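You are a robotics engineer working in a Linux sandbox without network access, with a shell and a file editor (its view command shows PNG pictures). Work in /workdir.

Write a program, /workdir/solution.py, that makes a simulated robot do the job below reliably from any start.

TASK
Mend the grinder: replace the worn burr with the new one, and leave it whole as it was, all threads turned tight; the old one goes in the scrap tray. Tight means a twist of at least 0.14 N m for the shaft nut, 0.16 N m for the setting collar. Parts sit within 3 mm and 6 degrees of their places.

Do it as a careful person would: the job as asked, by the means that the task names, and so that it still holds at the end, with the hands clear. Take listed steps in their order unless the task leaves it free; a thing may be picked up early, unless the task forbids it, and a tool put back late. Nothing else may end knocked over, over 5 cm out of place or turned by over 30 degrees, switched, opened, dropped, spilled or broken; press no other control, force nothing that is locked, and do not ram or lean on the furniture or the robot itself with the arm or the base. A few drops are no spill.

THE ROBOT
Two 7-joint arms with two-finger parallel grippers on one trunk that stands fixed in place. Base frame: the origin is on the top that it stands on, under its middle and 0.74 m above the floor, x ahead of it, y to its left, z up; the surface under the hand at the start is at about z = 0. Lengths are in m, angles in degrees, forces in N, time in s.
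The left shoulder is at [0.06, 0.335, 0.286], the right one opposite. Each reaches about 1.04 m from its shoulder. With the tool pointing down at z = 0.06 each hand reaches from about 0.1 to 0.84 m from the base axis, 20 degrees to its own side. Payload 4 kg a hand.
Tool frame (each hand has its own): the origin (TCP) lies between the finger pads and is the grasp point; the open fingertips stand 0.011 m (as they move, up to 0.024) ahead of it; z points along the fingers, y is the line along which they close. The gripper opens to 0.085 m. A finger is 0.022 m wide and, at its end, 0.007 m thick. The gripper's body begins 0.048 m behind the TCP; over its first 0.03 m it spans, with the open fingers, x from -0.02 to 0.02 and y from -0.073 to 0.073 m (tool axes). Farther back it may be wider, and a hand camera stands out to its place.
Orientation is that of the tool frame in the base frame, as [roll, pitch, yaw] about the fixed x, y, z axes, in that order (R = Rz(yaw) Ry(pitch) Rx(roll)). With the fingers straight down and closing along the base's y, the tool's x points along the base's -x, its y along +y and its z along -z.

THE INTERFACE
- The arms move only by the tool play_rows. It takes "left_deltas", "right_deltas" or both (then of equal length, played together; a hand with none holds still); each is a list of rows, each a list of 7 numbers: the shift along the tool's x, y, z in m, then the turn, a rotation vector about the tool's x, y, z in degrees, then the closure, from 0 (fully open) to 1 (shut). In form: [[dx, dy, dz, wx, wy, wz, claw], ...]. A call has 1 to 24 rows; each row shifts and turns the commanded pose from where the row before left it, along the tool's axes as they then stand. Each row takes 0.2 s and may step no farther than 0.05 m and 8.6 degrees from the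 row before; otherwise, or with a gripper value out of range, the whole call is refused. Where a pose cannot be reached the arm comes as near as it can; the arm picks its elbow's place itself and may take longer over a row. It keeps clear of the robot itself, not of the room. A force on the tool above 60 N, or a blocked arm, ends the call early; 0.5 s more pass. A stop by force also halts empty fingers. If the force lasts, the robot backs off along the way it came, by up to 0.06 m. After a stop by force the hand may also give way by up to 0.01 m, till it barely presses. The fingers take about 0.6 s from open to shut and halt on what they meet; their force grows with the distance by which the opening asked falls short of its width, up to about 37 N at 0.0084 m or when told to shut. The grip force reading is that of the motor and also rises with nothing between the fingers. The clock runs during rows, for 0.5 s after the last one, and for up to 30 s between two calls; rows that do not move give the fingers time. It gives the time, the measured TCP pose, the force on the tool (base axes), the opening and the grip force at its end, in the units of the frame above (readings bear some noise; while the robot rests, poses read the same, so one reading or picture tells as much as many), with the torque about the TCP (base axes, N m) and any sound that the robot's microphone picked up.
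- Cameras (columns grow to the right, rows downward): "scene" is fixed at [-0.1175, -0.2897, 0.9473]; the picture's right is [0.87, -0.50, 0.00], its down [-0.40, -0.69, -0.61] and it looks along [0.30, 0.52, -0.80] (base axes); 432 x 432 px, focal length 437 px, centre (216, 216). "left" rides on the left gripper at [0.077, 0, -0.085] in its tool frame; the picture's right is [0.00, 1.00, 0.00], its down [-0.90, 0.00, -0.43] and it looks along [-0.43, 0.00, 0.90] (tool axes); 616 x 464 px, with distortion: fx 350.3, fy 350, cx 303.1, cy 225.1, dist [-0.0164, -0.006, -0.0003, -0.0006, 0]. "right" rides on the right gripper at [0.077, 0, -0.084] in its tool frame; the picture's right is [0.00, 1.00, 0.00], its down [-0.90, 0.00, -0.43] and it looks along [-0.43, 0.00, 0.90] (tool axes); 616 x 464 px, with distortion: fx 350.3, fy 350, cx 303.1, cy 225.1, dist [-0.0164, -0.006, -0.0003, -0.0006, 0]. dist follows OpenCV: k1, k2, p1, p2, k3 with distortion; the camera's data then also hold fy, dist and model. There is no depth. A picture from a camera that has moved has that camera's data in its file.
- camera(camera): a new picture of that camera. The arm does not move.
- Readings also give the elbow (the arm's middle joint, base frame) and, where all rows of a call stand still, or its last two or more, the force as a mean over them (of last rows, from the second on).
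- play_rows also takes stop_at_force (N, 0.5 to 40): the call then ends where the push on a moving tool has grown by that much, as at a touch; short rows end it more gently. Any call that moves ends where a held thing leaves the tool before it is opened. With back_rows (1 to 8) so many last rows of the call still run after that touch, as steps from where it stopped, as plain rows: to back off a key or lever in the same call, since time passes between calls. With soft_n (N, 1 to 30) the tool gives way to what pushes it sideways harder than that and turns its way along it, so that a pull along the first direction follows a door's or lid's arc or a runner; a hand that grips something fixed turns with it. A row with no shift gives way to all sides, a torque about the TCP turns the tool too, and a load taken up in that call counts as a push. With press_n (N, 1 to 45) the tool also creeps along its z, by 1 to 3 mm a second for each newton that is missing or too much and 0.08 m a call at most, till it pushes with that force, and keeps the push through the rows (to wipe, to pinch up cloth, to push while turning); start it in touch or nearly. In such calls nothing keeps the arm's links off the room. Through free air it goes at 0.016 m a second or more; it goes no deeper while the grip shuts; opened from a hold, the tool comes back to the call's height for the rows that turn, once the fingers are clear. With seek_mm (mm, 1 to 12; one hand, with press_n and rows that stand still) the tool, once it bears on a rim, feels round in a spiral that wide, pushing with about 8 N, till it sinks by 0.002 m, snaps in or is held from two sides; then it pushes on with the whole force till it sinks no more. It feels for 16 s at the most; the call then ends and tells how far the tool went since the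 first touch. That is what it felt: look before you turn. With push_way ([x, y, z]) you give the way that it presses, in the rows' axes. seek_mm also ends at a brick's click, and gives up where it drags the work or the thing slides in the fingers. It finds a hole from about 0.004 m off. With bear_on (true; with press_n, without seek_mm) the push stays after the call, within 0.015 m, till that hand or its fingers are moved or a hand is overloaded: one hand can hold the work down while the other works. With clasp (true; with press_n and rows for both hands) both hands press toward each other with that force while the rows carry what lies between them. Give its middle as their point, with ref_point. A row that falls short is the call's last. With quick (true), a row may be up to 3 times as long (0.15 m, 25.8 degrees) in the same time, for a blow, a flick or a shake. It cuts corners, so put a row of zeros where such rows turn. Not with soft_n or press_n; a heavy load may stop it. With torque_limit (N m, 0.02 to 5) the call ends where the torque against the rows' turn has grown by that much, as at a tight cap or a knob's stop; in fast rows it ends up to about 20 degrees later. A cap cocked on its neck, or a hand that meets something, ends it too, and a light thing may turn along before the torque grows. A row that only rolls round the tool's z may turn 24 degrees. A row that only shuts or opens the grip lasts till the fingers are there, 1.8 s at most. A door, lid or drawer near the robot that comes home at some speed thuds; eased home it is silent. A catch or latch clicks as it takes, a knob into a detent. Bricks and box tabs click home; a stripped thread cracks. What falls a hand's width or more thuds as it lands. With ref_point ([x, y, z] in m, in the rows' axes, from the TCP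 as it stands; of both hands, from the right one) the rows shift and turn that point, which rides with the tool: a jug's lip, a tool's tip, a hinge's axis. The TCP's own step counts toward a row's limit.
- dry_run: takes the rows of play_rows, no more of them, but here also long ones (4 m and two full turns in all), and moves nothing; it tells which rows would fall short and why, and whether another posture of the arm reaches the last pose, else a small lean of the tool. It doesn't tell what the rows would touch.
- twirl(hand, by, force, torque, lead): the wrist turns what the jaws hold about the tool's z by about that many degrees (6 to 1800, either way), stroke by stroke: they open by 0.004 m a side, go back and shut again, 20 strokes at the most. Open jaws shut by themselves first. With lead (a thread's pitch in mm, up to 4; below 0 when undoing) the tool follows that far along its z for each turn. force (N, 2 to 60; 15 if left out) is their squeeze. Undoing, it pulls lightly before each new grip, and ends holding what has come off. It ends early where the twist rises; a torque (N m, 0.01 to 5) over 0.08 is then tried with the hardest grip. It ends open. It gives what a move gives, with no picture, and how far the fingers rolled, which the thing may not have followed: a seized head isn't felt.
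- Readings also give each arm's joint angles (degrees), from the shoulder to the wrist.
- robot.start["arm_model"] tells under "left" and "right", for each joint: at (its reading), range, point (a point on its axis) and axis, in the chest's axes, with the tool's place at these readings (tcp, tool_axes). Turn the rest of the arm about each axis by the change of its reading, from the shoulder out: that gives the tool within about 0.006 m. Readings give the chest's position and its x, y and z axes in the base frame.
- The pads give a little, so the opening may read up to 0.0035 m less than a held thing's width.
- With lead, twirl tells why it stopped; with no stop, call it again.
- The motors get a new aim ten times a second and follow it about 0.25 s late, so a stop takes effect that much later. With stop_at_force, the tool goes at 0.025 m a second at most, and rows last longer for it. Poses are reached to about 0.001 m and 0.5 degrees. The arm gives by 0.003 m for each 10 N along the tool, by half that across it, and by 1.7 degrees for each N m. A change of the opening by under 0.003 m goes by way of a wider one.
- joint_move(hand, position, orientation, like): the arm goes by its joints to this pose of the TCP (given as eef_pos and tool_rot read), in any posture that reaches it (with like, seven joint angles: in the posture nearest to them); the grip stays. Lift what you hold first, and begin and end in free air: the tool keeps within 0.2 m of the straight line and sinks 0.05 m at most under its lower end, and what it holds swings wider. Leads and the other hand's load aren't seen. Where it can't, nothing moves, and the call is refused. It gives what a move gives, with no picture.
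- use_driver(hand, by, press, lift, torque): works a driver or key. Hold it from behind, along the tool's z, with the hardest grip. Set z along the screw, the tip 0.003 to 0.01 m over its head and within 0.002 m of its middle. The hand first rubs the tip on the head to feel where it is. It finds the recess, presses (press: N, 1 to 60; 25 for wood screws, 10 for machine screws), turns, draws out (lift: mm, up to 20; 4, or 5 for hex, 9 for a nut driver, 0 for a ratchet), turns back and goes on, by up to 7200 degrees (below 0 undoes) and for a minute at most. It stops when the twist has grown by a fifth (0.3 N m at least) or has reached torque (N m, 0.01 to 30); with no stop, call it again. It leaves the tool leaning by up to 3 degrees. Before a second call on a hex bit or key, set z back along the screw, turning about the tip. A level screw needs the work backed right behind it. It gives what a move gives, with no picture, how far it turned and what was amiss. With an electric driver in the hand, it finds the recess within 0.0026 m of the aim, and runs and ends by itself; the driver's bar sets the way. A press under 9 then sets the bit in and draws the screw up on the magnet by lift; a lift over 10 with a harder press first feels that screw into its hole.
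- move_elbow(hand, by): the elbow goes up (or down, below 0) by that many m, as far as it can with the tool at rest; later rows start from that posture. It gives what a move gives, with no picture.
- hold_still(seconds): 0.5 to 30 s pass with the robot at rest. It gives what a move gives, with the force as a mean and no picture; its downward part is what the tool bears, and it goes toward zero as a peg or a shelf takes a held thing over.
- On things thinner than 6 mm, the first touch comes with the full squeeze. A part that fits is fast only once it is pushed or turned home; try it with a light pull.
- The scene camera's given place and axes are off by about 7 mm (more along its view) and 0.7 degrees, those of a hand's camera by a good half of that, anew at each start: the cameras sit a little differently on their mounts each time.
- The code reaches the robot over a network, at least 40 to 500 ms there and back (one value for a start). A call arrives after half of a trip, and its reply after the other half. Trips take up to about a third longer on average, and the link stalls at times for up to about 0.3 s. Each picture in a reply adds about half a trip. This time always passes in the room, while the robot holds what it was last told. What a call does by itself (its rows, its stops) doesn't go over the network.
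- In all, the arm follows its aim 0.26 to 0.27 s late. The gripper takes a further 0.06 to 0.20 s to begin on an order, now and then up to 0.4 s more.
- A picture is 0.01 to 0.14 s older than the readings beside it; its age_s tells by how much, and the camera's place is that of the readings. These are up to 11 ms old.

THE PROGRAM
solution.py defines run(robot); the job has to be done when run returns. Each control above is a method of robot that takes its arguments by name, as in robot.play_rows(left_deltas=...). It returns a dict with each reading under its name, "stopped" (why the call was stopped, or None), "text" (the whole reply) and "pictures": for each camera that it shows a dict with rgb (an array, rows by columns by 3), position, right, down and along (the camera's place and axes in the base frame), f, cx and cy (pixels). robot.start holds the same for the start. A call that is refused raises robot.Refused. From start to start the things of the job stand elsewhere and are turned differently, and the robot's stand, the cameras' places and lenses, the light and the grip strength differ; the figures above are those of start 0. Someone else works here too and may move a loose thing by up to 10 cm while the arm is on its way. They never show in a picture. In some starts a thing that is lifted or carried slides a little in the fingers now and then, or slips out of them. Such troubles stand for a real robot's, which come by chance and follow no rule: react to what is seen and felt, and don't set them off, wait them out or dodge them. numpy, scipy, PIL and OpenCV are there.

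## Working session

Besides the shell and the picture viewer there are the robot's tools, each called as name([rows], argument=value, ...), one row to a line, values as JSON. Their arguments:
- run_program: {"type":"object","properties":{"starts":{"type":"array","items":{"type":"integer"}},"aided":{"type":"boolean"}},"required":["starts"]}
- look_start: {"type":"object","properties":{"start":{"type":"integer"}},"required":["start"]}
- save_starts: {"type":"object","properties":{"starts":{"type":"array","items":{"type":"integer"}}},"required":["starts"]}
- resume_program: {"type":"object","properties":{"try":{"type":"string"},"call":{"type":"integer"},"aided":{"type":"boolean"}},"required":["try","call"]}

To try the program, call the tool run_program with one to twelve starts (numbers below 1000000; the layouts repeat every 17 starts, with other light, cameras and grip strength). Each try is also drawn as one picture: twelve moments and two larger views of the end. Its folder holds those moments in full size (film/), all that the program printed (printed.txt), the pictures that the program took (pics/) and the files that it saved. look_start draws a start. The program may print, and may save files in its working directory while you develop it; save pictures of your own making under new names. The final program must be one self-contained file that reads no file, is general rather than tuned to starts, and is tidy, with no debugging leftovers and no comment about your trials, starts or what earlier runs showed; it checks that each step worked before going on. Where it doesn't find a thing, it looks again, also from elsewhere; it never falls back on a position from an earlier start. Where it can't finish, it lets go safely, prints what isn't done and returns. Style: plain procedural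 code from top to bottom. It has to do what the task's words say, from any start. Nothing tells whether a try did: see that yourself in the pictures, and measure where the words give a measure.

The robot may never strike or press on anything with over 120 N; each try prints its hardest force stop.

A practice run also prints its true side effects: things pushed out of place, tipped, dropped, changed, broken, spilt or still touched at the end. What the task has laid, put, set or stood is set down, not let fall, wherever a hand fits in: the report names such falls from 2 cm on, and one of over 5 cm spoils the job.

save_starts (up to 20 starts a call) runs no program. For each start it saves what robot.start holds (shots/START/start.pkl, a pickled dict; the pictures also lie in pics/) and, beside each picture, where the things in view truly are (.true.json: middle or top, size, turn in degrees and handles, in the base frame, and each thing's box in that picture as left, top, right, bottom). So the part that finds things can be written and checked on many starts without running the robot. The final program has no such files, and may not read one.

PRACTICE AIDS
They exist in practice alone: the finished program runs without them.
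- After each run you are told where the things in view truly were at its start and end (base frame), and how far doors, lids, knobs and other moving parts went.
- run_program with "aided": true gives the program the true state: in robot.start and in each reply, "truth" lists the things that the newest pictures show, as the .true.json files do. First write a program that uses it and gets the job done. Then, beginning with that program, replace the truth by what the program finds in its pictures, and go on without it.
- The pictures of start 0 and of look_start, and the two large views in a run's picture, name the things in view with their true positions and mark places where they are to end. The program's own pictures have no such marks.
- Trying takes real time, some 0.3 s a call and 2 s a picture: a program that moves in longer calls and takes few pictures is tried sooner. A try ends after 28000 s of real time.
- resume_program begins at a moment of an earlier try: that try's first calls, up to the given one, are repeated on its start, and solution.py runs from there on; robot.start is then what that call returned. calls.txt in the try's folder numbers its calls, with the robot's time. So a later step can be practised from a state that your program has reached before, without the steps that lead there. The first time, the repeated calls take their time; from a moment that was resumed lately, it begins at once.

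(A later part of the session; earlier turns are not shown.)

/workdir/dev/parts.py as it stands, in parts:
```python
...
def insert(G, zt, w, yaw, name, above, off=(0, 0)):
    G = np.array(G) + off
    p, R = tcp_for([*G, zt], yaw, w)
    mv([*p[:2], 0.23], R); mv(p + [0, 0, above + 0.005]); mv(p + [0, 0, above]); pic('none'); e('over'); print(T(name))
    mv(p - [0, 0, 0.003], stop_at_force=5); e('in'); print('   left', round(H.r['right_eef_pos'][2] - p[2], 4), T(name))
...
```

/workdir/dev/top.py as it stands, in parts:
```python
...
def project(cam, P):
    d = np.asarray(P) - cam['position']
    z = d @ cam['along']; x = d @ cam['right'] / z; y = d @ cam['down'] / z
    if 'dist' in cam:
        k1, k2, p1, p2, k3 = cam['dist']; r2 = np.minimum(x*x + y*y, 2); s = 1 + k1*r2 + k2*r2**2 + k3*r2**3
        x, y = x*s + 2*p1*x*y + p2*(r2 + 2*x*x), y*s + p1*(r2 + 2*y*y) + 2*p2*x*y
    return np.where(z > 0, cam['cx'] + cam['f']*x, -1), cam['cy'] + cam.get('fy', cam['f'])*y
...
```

```bash
cd /workdir && cat dev/top.py dev/mont.py dev/lib.py dev/parts.py; ls runs/024_start7 runs/024_start7/pics; cat shots/7/pics/*scene*.true.json | head -120
```

```text
import numpy as np, cv2, pickle, json, sys
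def project(cam, P):
    d = np.asarray(P) - cam['position']
    z = d @ cam['along']; x = d @ cam['right'] / z; y = d @ cam['down'] / z
    if 'dist' in cam:
        k1, k2, p1, p2, k3 = cam['dist']; r2 = np.minimum(x*x + y*y, 2); s = 1 + k1*r2 + k2*r2**2 + k3*r2**3
        x, y = x*s + 2*p1*x*y + p2*(r2 + 2*x*x), y*s + p1*(r2 + 2*y*y) + 2*p2*x*y
    return np.where(z > 0, cam['cx'] + cam['f']*x, -1), cam['cy'] + cam.get('fy', cam['f'])*y
def top(cam, z=0, res=0.003):
    X, Y = np.meshgrid(np.arange(0.7, -0.25, -res), np.arange(0.8, -0.5, -res), indexing='ij')
    u, v = project(cam, np.stack([X, Y, 0*X + z], -1))
    return cv2.remap(cam['rgb'], u.astype('f4'), v.astype('f4'), cv2.INTER_LINEAR)
if __name__ == '__main__':
    for i in (0, 17, 7, 24, 41, 8, 25):
        t = json.load(open(f'shots/{i}/pics/000_scene.true.json')); s = pickle.load(open(f'shots/{i}/start.pkl', 'rb'))
        print(i, [(x['name'], x.get('centre'), x['yaw']) for x in t['things'] if x['name'] in ('new burr', 'setting collar', 'grinder leaflet', 'scrap tray')], s['left_eef_pos'])
    ims = []
    for i in (0, 2, 4, 5, 7, 8, 13, 14):
        s = pickle.load(open(f'shots/{i}/start.pkl', 'rb'))
        a = top(s['pictures']['scene']); b = top(s['pictures']['right'])
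        m = (b.sum(2) > 0) & ((a.sum(2) == 0) | (np.arange(a.shape[0])[:, None] < 110)); a[m] = b[m]
        for x in (0.5, 0.4, 0): a[int((0.7 - x)/0.003), ::4] = (255, 0, 0)
        a[::4, int(0.8/0.003)] = (255, 0, 0)
        cv2.putText(a, str(i), (5, 20), 0, 0.7, (255, 255, 0), 2); ims.append(a)
    cv2.imwrite('pics/m.png', np.vstack([np.hstack(ims[:4]), np.hstack(ims[4:])])[..., ::-1])
import sys
from PIL import Image, ImageDraw
out=sys.argv[1]; cols=int(sys.argv[2]); sc=float(sys.argv[3]); fs=sys.argv[4:]
ims=[]
for f in fs:
    box=None
    if ':' in f: f,b=f.split(':'); box=tuple(map(int,b.split(',')))
    im=Image.open(f).convert('RGB')
    if box: im=im.crop(box)
    im=im.resize((int(im.width*sc),int(im.height*sc)),Image.LANCZOS)
    ImageDraw.Draw(im).text((2,2),'/'.join(f.split('/')[-3::2]),fill=(255,255,0))
    ims.append(im)
W=max(i.width for i in ims);H=max(i.height for i in ims)
M=Image.new('RGB',(W*cols,H*((len(ims)+cols-1)//cols)))
for k,i in enumerate(ims): M.paste(i,((k%cols)*W,(k//cols)*H))
M.save(out)
import numpy as np, cv2, json, pickle
from scipy.spatial.transform import Rotation as Rot

def rot_of(rpy): return Rot.from_euler('xyz', rpy, degrees=True).as_matrix()
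def rpy_of(R): return [float(a) for a in Rot.from_matrix(R).as_euler('xyz', degrees=True)]
def down(yaw): return rot_of([180, 0, yaw])
def pose(r, hand='right'): return np.array(r[hand+'_eef_pos'], float), rot_of(r[hand+'_tool_rot'])

def rows_between(p0, R0, p1, R1, claw, step=0.04, turn=8.0, n=None):
    rv = Rot.from_matrix(R0.T @ R1).as_rotvec()
    d = np.asarray(p1) - p0
    if n is None: n = max(1, int(np.ceil(np.linalg.norm(d)/step)), int(np.ceil(np.degrees(np.linalg.norm(rv))/turn)))
    rows = []
    for i in range(n):
        Ri = R0 @ Rot.from_rotvec(rv*i/n).as_matrix()
        rows.append([*map(float, Ri.T @ d / n), *map(float, np.degrees(rv)/n), float(claw)])
    return rows

def show(r, tag='', hand='right'):
    print(tag, 't', r['t'], r[hand+'_eef_pos'], r[hand+'_tool_rot'], 'F', r[hand+'_contact_force'], 'T', r[hand+'_torque'], 'w', r[hand+'_grip_width'], 'gf', r[hand+'_gripper_force'], 'q', r[hand+'_joint angles'], 'stop', r['stopped'], flush=True)

def go(robot, r, p1, R1, claw=0, hand='right', **kw):
    p0, R0 = pose(r, hand)
    rows = rows_between(p0, R0, np.array(p1, float), R1, claw, kw.pop('step', 0.04), kw.pop('turn', 8.0))
    for i in range(0, len(rows), 24):
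        r = robot.play_rows(**{hand+'_deltas': rows[i:i+24]}, **kw)
        if r['stopped']: break
    return r

def cam_pose(eye, target, roll_hint):
    """tool pose so that the hand camera at eye looks at target; roll_hint ~ picture's down"""
    a = np.array(target, float) - eye; a /= np.linalg.norm(a)
    d = np.array(roll_hint, float); d -= a*(d@a); d /= np.linalg.norm(d)
    rr = np.cross(d, a)
    C = np.stack([rr, d, a], 1)
    Ct = np.array([[0, 1, 0], [-0.9026, 0, -0.4305], [-0.4305, 0, 0.9026]]).T
    R = C @ Ct.T
    u,_,vt=np.linalg.svd(R); R=u@vt
    return np.array(eye) - R @ np.array([0.077, 0, -0.084]), R

def fk(model, q, chest=np.array([0, 0, 0.2858])):
    R = np.eye(3); t = np.zeros(3)
    for a, p, q0, qi in zip(model['axis'], model['point'], model['at'], q):
        a = np.array(a)/np.linalg.norm(a); p = np.array(p)
        Ri = Rot.from_rotvec(a*np.radians(qi - q0)).as_matrix()
        t = t + R @ (p - Ri @ p); R = R @ Ri
    return R @ np.array(model['tcp']) + t + chest, R @ np.array(model['tool_axes']).T

def leaning(yaw, lean): return rot_of([180, lean, yaw])

LEAN = 10.0
def tip_ahead(w): return 0.011 + np.sqrt(0.057**2 - (w/2 - 0.0055)**2) - 0.0434
def claw_for(w): return float(np.clip(1 - w/0.085, 0, 1))
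def tcp_for(pt, yaw, w, lean=LEAN):
    """fingertips' middle at height pt[2]; the pad 5 mm behind the tip on the vertical through pt"""
    R = leaning(yaw, lean)
    return np.array(pt, float) + [0, 0, 0.005*np.cos(np.radians(lean))] - R[:, 2]*(tip_ahead(w) - 0.005), R
def tr(r, *names):
    for t in r.get('truth', []):
        if not names or t['name'] in names: print('    TRUE', t['name'], t.get('centre'), t.get('yaw'), t.get('tilt'))
def err(r, p, R, tag=''):
    p1, R1 = pose(r)
    print(tag, 't', r['t'], 'err mm', ((p1 - p)*1000).round(1), 'deg', Rot.from_matrix(R1 @ R.T).as_rotvec(degrees=True).round(1), 'F', r['right_contact_force'], 'T', r['right_torque'], 'w', r['right_grip_width'], 'gf', r['right_gripper_force'], r['stopped'] or '', flush=True)

class H: pass
def init(robot):
    H.robot = robot; H.e = (np.zeros(3), np.zeros(3)); H.r = robot.start; H.p, H.R = pose(H.r)
    H.claw = 1 if H.r['right_gripper_force'] > 10 else claw_for(H.r['right_grip_width'])
def play(poses, **kw):
    """poses: list of (p, R, claw), one per row"""
    for i in range(0, len(poses), 24):
        rows = []; p, R = H.p, H.R
        for p1, R1, c in poses[i:i+24]:
            rows += rows_between(p, R, p1, R1, c, n=1); p, R = p1, R1
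        H.r = H.robot.play_rows(right_deltas=rows, **kw)
        H.p, H.R, H.claw = p, R, c
        if H.r['stopped']:
            H.p, H.R = pose(H.r); break
        pm, Rm = pose(H.r)
        f = Rm.T @ H.r['right_contact_force']
        H.e = (pm - H.p, Rot.from_matrix(Rm @ H.R.T).as_rotvec(degrees=True))
        H.p = H.p + 0.4*(pm - Rm @ (f*[0.00015, 0.00015, 0.0003]) - H.p)
        H.R = Rot.from_rotvec(0.4*(H.e[1] - 1.7*np.array(H.r['right_torque'])), degrees=True).as_matrix() @ H.R
    return H.r
def line(p1, R1=None, claw=None, step=0.04, turn=8):
    R1 = H.R if R1 is None else R1; claw = H.claw if claw is None else claw
    p1 = np.array(p1, float); rv = Rot.from_matrix(H.R.T @ R1).as_rotvec()
    n = max(1, int(np.ceil(np.linalg.norm(p1 - H.p)/step)), int(np.ceil(np.degrees(np.linalg.norm(rv))/turn)))
    return [(H.p + (p1 - H.p)*i/n, H.R @ Rot.from_rotvec(rv*i/n).as_matrix(), claw) for i in range(1, n+1)]
def mv(p1, R1=None, claw=None, step=0.04, **kw): return play(line(p1, R1, claw, step), **kw)
def grip(c): return play([(H.p, H.R, c)])
def arc(G, deg, dz=0, claw=None, per=8):
    n = int(np.ceil(abs(deg)/per)); c = np.array([G[0], G[1], 0]); claw = H.claw if claw is None else claw
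    out = []
    for i in range(1, n+1):
        Z = Rot.from_euler('z', deg*i/n, degrees=True).as_matrix()
        out.append((c + Z @ (H.p - c) + [0, 0, dz*i/n], Z @ H.R, claw))
    return out
def e(tag, p=None):
    r = H.r
    print(tag, 't', r['t'], r['right_eef_pos'], 'e', (H.e[0]*1000).round(1), H.e[1].round(1), 'F', r['right_contact_force'], 'T', r['right_torque'], 'w', r['right_grip_width'], (r['stopped'] or '')[:90], r.get('sound', ''), flush=True)
def swing(G, z, w, y0, y1, claw, dz=0, per=8):
    n = max(1, int(np.ceil(abs(y1 - y0)/per)))
    return [(*tcp_for([G[0], G[1], z + dz*i/n], y0 + (y1 - y0)*i/n, w), claw) for i in range(1, n+1)]
def pic(*names): tr(H.robot.camera(camera='right'), *names)
def unscrew(G, z, w, name):
    Y0, Y1 = 285, 345
    for k in range(40):
        grip(1); z0 = H.r['right_eef_pos'][2]
        play(swing(G, z, w, Y0, Y1, 1, 0.0005)); e(f'stroke {k}')
        mv(H.p + [0, 0, 0.006], stop_at_force=4)
        print('     rise', round(H.r['right_eef_pos'][2] - z0, 4), bool(H.r['stopped']), H.r['right_contact_force'], [(t['centre'][2], t['yaw']) for t in H.r['truth'] if t['name'] == name])
        if not H.r['stopped'] and H.r['right_eef_pos'][2] - z0 > 0.004: return True
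        grip(claw_for(w + 0.01)); play(swing(G, z, w, Y1, Y0, H.claw))
def park(xy, zt, w, yaw):
    mv([*H.p[:2], 0.24])
    p, R = tcp_for([*xy, zt], yaw, w)
    mv([*p[:2], 0.24], R); mv(p + [0, 0, 0.01]); mv(p - [0, 0, 0.006], stop_at_force=3); e('touch')
    grip(claw_for(w + 0.02)); mv(H.p + [0, 0, 0.04]); pic('none'); mv([*H.p[:2], 0.24])
def onto(G, z, w, yaw=285, gap=0.02):
    p, R = tcp_for([*G, z], yaw, w)
    mv([*p[:2], 0.24], R, claw_for(w + gap)); mv([*p[:2], 0.185]); pic('none'); mv(p, stop_at_force=6); e('down')
def T(name): return [(t['centre'], t['yaw'], t['tilt']) for t in H.r.get('truth', []) if t['name'] == name]
def pick(xy, zt, w, yaw, gap=0.02):
    p, R = tcp_for([*xy, zt], yaw, w)
    mv([*H.p[:2], max(H.p[2], 0.22)]); mv([*p[:2], 0.22], R, claw_for(w + gap)); mv(p + [0, 0, 0.04]); pic('none'); mv(p + [0, 0, 0.01]); mv(p); grip(1); e('picked')
    mv([*H.p[:2], 0.23])
def insert(G, zt, w, yaw, name, above, off=(0, 0)):
    G = np.array(G) + off
    p, R = tcp_for([*G, zt], yaw, w)
    mv([*p[:2], 0.23], R); mv(p + [0, 0, above + 0.005]); mv(p + [0, 0, above]); pic('none'); e('over'); print(T(name))
    mv(p - [0, 0, 0.003], stop_at_force=5); e('in'); print('   left', round(H.r['right_eef_pos'][2] - p[2], 4), T(name))
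def screw(G, z, w, name, pitch, lim, n=40):
    Y0, Y1 = 345, 285
    for k in range(n):
        grip(1)
        if k < 3: mv(H.p - [0, 0, 0.0015])
        play(swing(G, z - 0.001*(k < 3), w, Y0, Y1, 1, -pitch/6, per=4), torque_limit=lim)
        if H.r['stopped'] or k % 4 == 0 or k < 3: e(f'stroke {k}'); print('    ', T(name))
        if H.r['stopped']: return
        grip(claw_for(w + 0.01)); play(swing(G, z, w, Y1, Y0, H.claw))
def extra(r): return [l[:70] for l in r['text'].split('\n') if not l.startswith(('left', 'right_', 'chest', 't:', 'right joints'))]
def trials(G, zt, w, yaw, name, above, offs, home=0.002):
    p, R = tcp_for([*G, zt], yaw, w)
    mv([*p[:2], 0.23], R); mv(p + [0, 0, 0.065]); pic('none')
    for i, off in enumerate(offs):
        q = p + [*off, 0]
        mv(q + [0, 0, above + 0.002], R); mv(q + [0, 0, above], R)
        mv(q - [0, 0, 0.003], stop_at_force=4)
        print(name, off, 'pos', (1000*(H.r['right_eef_pos'] - p)).round(1), T(name))
        if H.r['right_eef_pos'][2] - p[2] > home:
            t0 = H.r['t']
            H.r = H.robot.play_rows(right_deltas=[[0,0,0,0,0,0,1]]*4, press_n=6, seek_mm=5, push_way=list(map(float, H.R.T @ [0, 0, -1]))); H.p, H.R = pose(H.r)
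            print('   seek', round(H.r['t'] - t0, 1), (1000*(H.r['right_eef_pos'] - p)).round(1), T(name), extra(H.r)[1:], H.r['right_grip_width'])
        if i < len(offs) - 1: mv([*H.p[:2], p[2] + above])
runs/024_start7:
calls.txt
film
film.png
pics
printed.txt
solution.py
views.pkl

runs/024_start7/pics:
000_left.json
000_left.png
000_right.json
000_right.png
000_scene.json
000_scene.png
006_right.json
006_right.png
008_right.json
008_right.png
011_right.json
011_right.png
013_right.json
013_right.png
016_right.json
016_right.png
018_right.json
018_right.png
021_right.json
021_right.png
{"time_s": 0.0, "things": [{"name": "new burr", "centre": [0.073, -0.071, 0.013], "size": [0.032, 0.032, 0.026], "yaw": -88.0, "tilt": 0, "foot_top_z": [0.0, 0.026], "box": [253, 315, 269, 333]}, {"name": "bean throat", "centre": [0.064, 0.13, 0.137], "size": [0.054, 0.054, 0.03], "yaw": -90.0, "tilt": 0, "foot_top_z": [0.122, 0.152], "box": [182, 227, 207, 244]}, {"name": "setting collar", "centre": [0.064, 0.13, 0.112], "size": [0.059, 0.059, 0.036], "yaw": -90.0, "tilt": 0, "foot_top_z": [0.094, 0.13], "box": [181, 240, 195, 260]}, {"name": "scrap", "top": [0.176, -0.193, 0.004], "size": [0.124, 0.094], "yaw": -77.0}, {"name": "grinder leaflet", "centre": [0.237, 0.134, 0.133], "size": [0.42, 0.193, 0.265], "yaw": -88.0, "tilt": 0, "foot_top_z": [0.0, 0.265], "box": [166, 145, 345, 318]}]}
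```

```bash
cd /workdir && python3 dev/mont.py pics/m.png 3 0.9 runs/024_start7/pics/0{06,08,11,13,16,18,21}_right.png runs/024_start7/pics/000_scene.png && python3 dev/mont.py pics/m2.png 3 0.9 runs/024_start10/pics/0[0-2][1-9]_right.png runs/024_start10/pics/000_scene.png; ls runs/024_start10/pics
```

```text
000_left.json
000_left.png
000_right.json
000_right.png
000_scene.json
000_scene.png
006_right.json
006_right.png
009_right.json
009_right.png
011_right.json
011_right.png
014_right.json
014_right.png
016_right.json
016_right.png
019_right.json
019_right.png
021_right.json
021_right.png
```

View /workdir/pics/m.png

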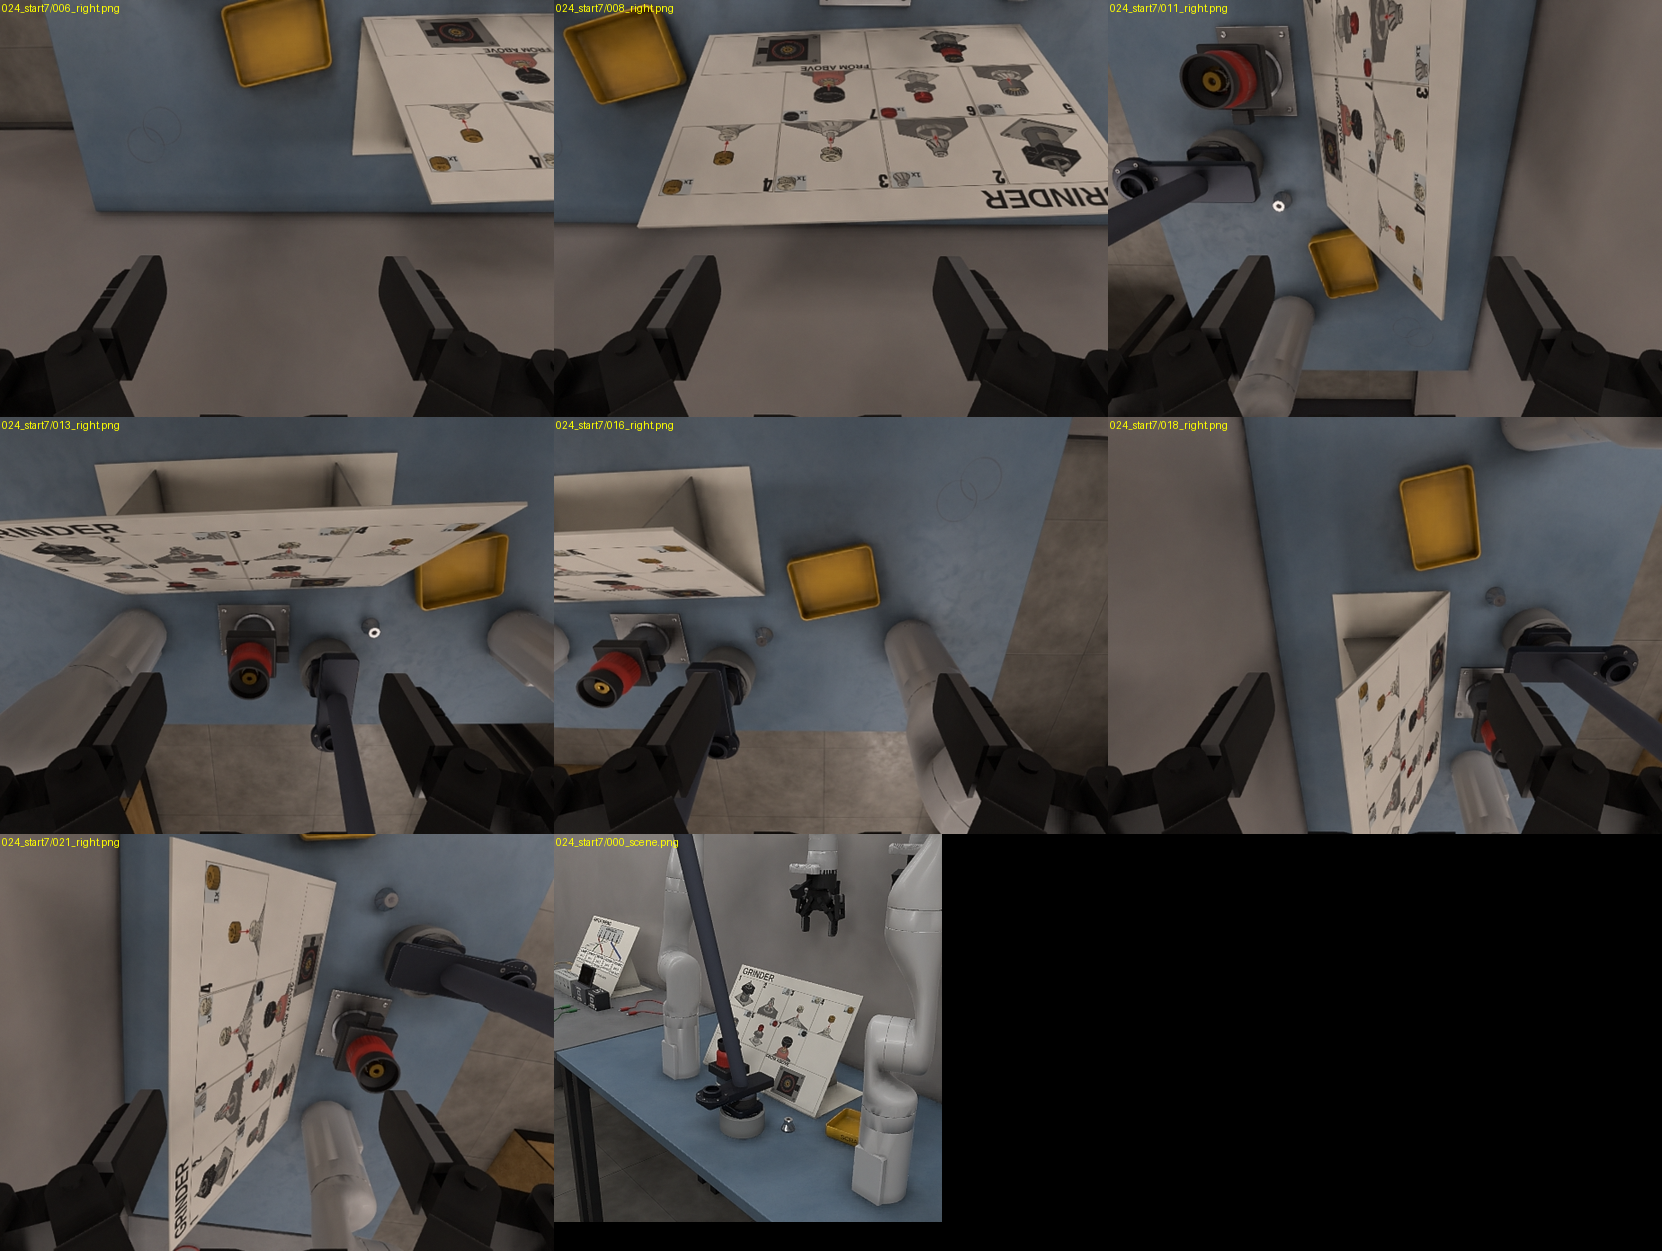

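View /workdir/pics/m2.png

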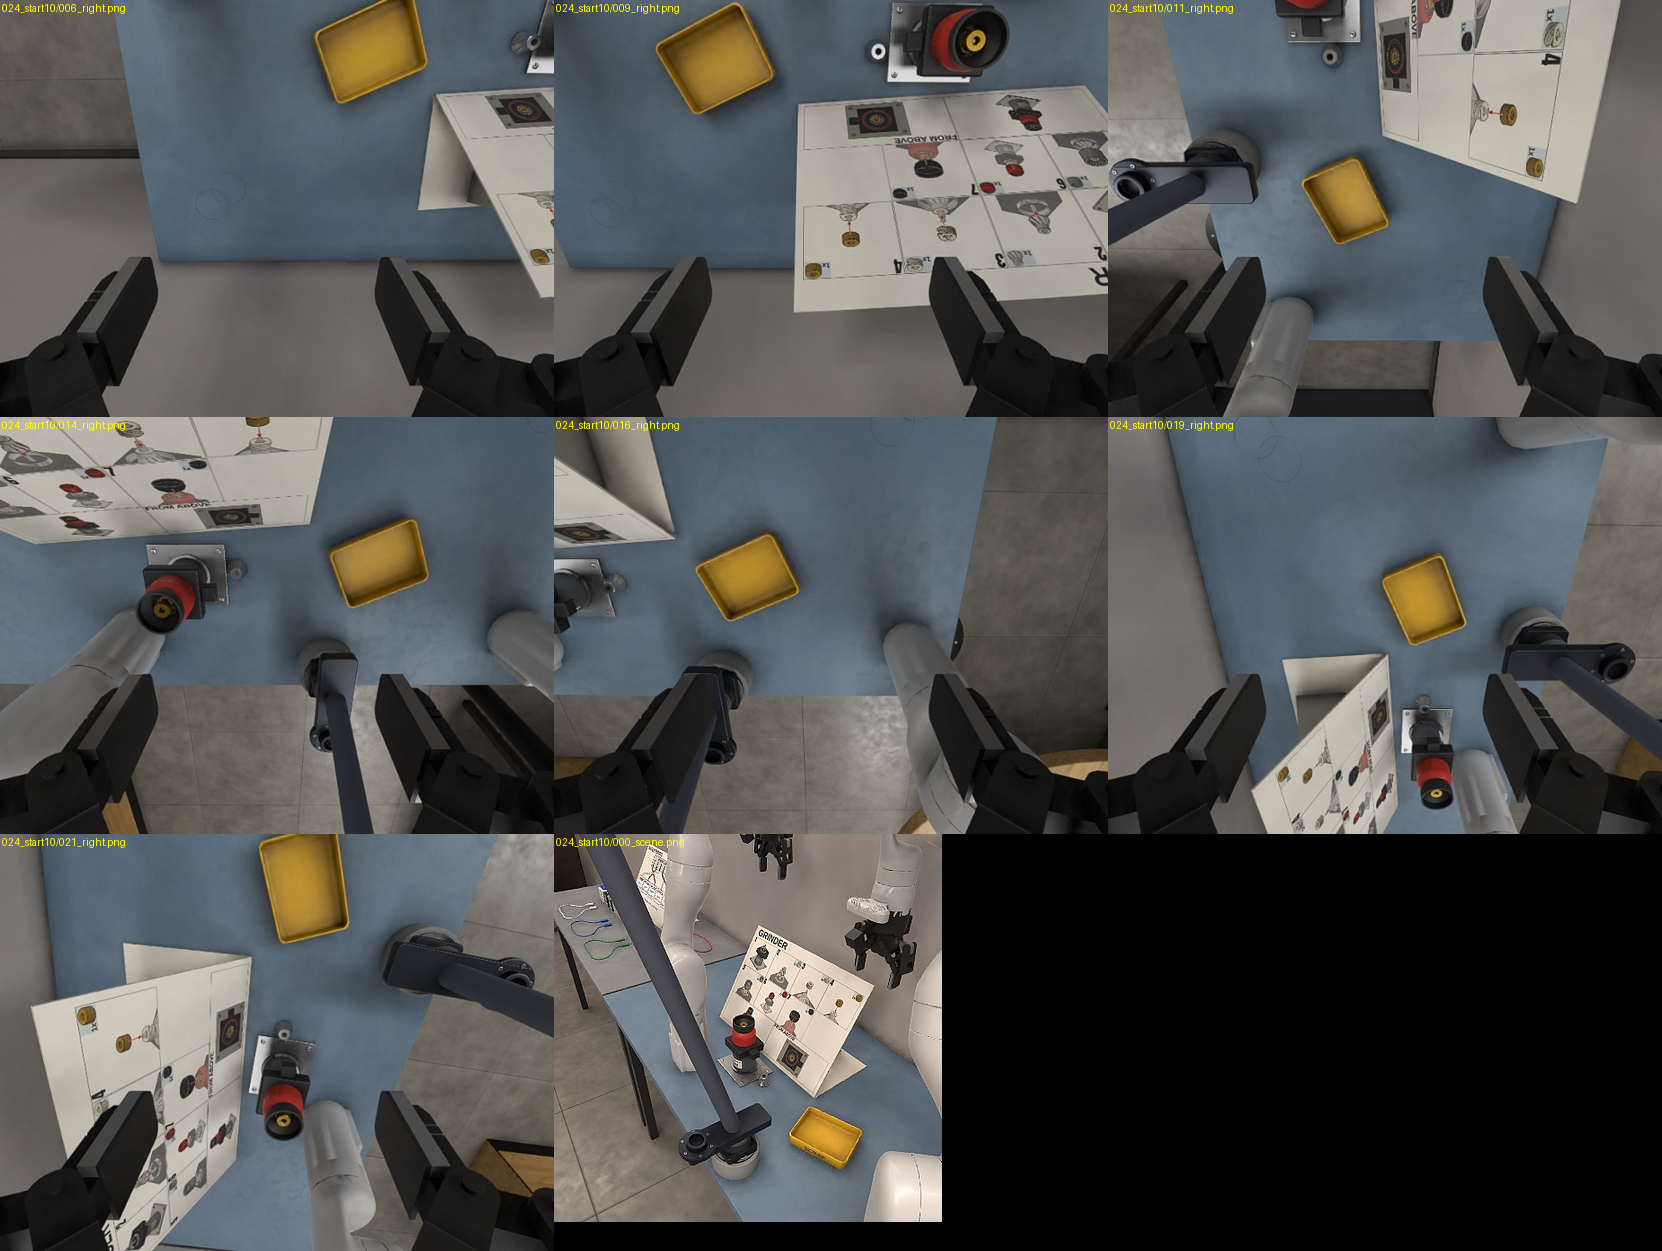

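```bash
cd /workdir && cat > /tmp/l.py <<'E'
import sys; sys.path.insert(0,'dev')
import numpy as np, cv2, pickle
from top import project
from scipy.spatial.transform import Rotation as Rot
ims=[]
for s in (7,4):
    V=pickle.load(open(f'runs/024_start{s}/views.pkl','rb'))
    T={t['name']:t for v in V for t in v[2]}
    L=T['grinder leaflet']; print(L, T.keys())
    R=Rot.from_euler('z',L['yaw']+90,degrees=True).as_matrix(); c=np.array([*L['centre'][:2],0])
    for k in (3,5,6):
        cam=V[k][0]; im=cam['rgb'].copy()
        for run,col in ((0.12,(255,0,0)),(0.16,(0,255,0))):
            P=np.array([[0,-.21,0],[run,-.21,.265],[run,.21,.265],[0,.21,0],[0,-.21,0],[.193,-.21,0],[.193,.21,0],[0,.21,0]])-[.0965,0,0]
            u,v=project(cam,P@R.T+c)
            cv2.polylines(im,[np.stack([u,v],1).astype(int)],False,col,1)
        ims.append(im)
cv2.imwrite('pics/m.png',np.vstack([np.hstack(ims[:3]),np.hstack(ims[3:])])[...,::-1])
print(V[0][0].keys(), V[0][1].keys())
E
python3 /tmp/l.py
```

```text
{'name': 'grinder leaflet', 'centre': [0.237, 0.134, 0.133], 'size': [0.42, 0.193, 0.265], 'yaw': -88.0, 'tilt': 0, 'foot_top_z': [0.0, 0.265]} dict_keys(['new burr', 'bean throat', 'setting collar', 'scrap', 'scrap tray', 'grinder leaflet', 'feed worm', 'grinding ring', 'shaft nut'])
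{'name': 'grinder leaflet', 'centre': [0.33, 0.249, 0.133], 'size': [0.42, 0.193, 0.265], 'yaw': -86.0, 'tilt': 0, 'foot_top_z': [0.0, 0.265]} dict_keys(['new burr', 'bean throat', 'shaft nut', 'setting collar', 'scrap', 'scrap tray', 'grinder leaflet', 'feed worm', 'grinding ring'])
dict_keys(['position', 'right', 'down', 'along', 'f', 'cx', 'cy', 'fy', 'dist', 'model', 'age_s', 'rgb']) dict_keys(['stopped', 'text', 't', 'left_eef_pos', 'left_tool_rot', 'left_contact_force', 'left_torque', 'left_grip_width', 'left_gripper_force', 'left_joint angles', 'left_elbow', 'right_eef_pos', 'right_tool_rot', 'right_contact_force', 'right_torque', 'right_grip_width', 'right_gripper_force', 'right_joint angles', 'right_elbow', "right joints allow a turn about the tool's z of", 'chest position', 'chest axes', 'truth', 'pictures'])
```

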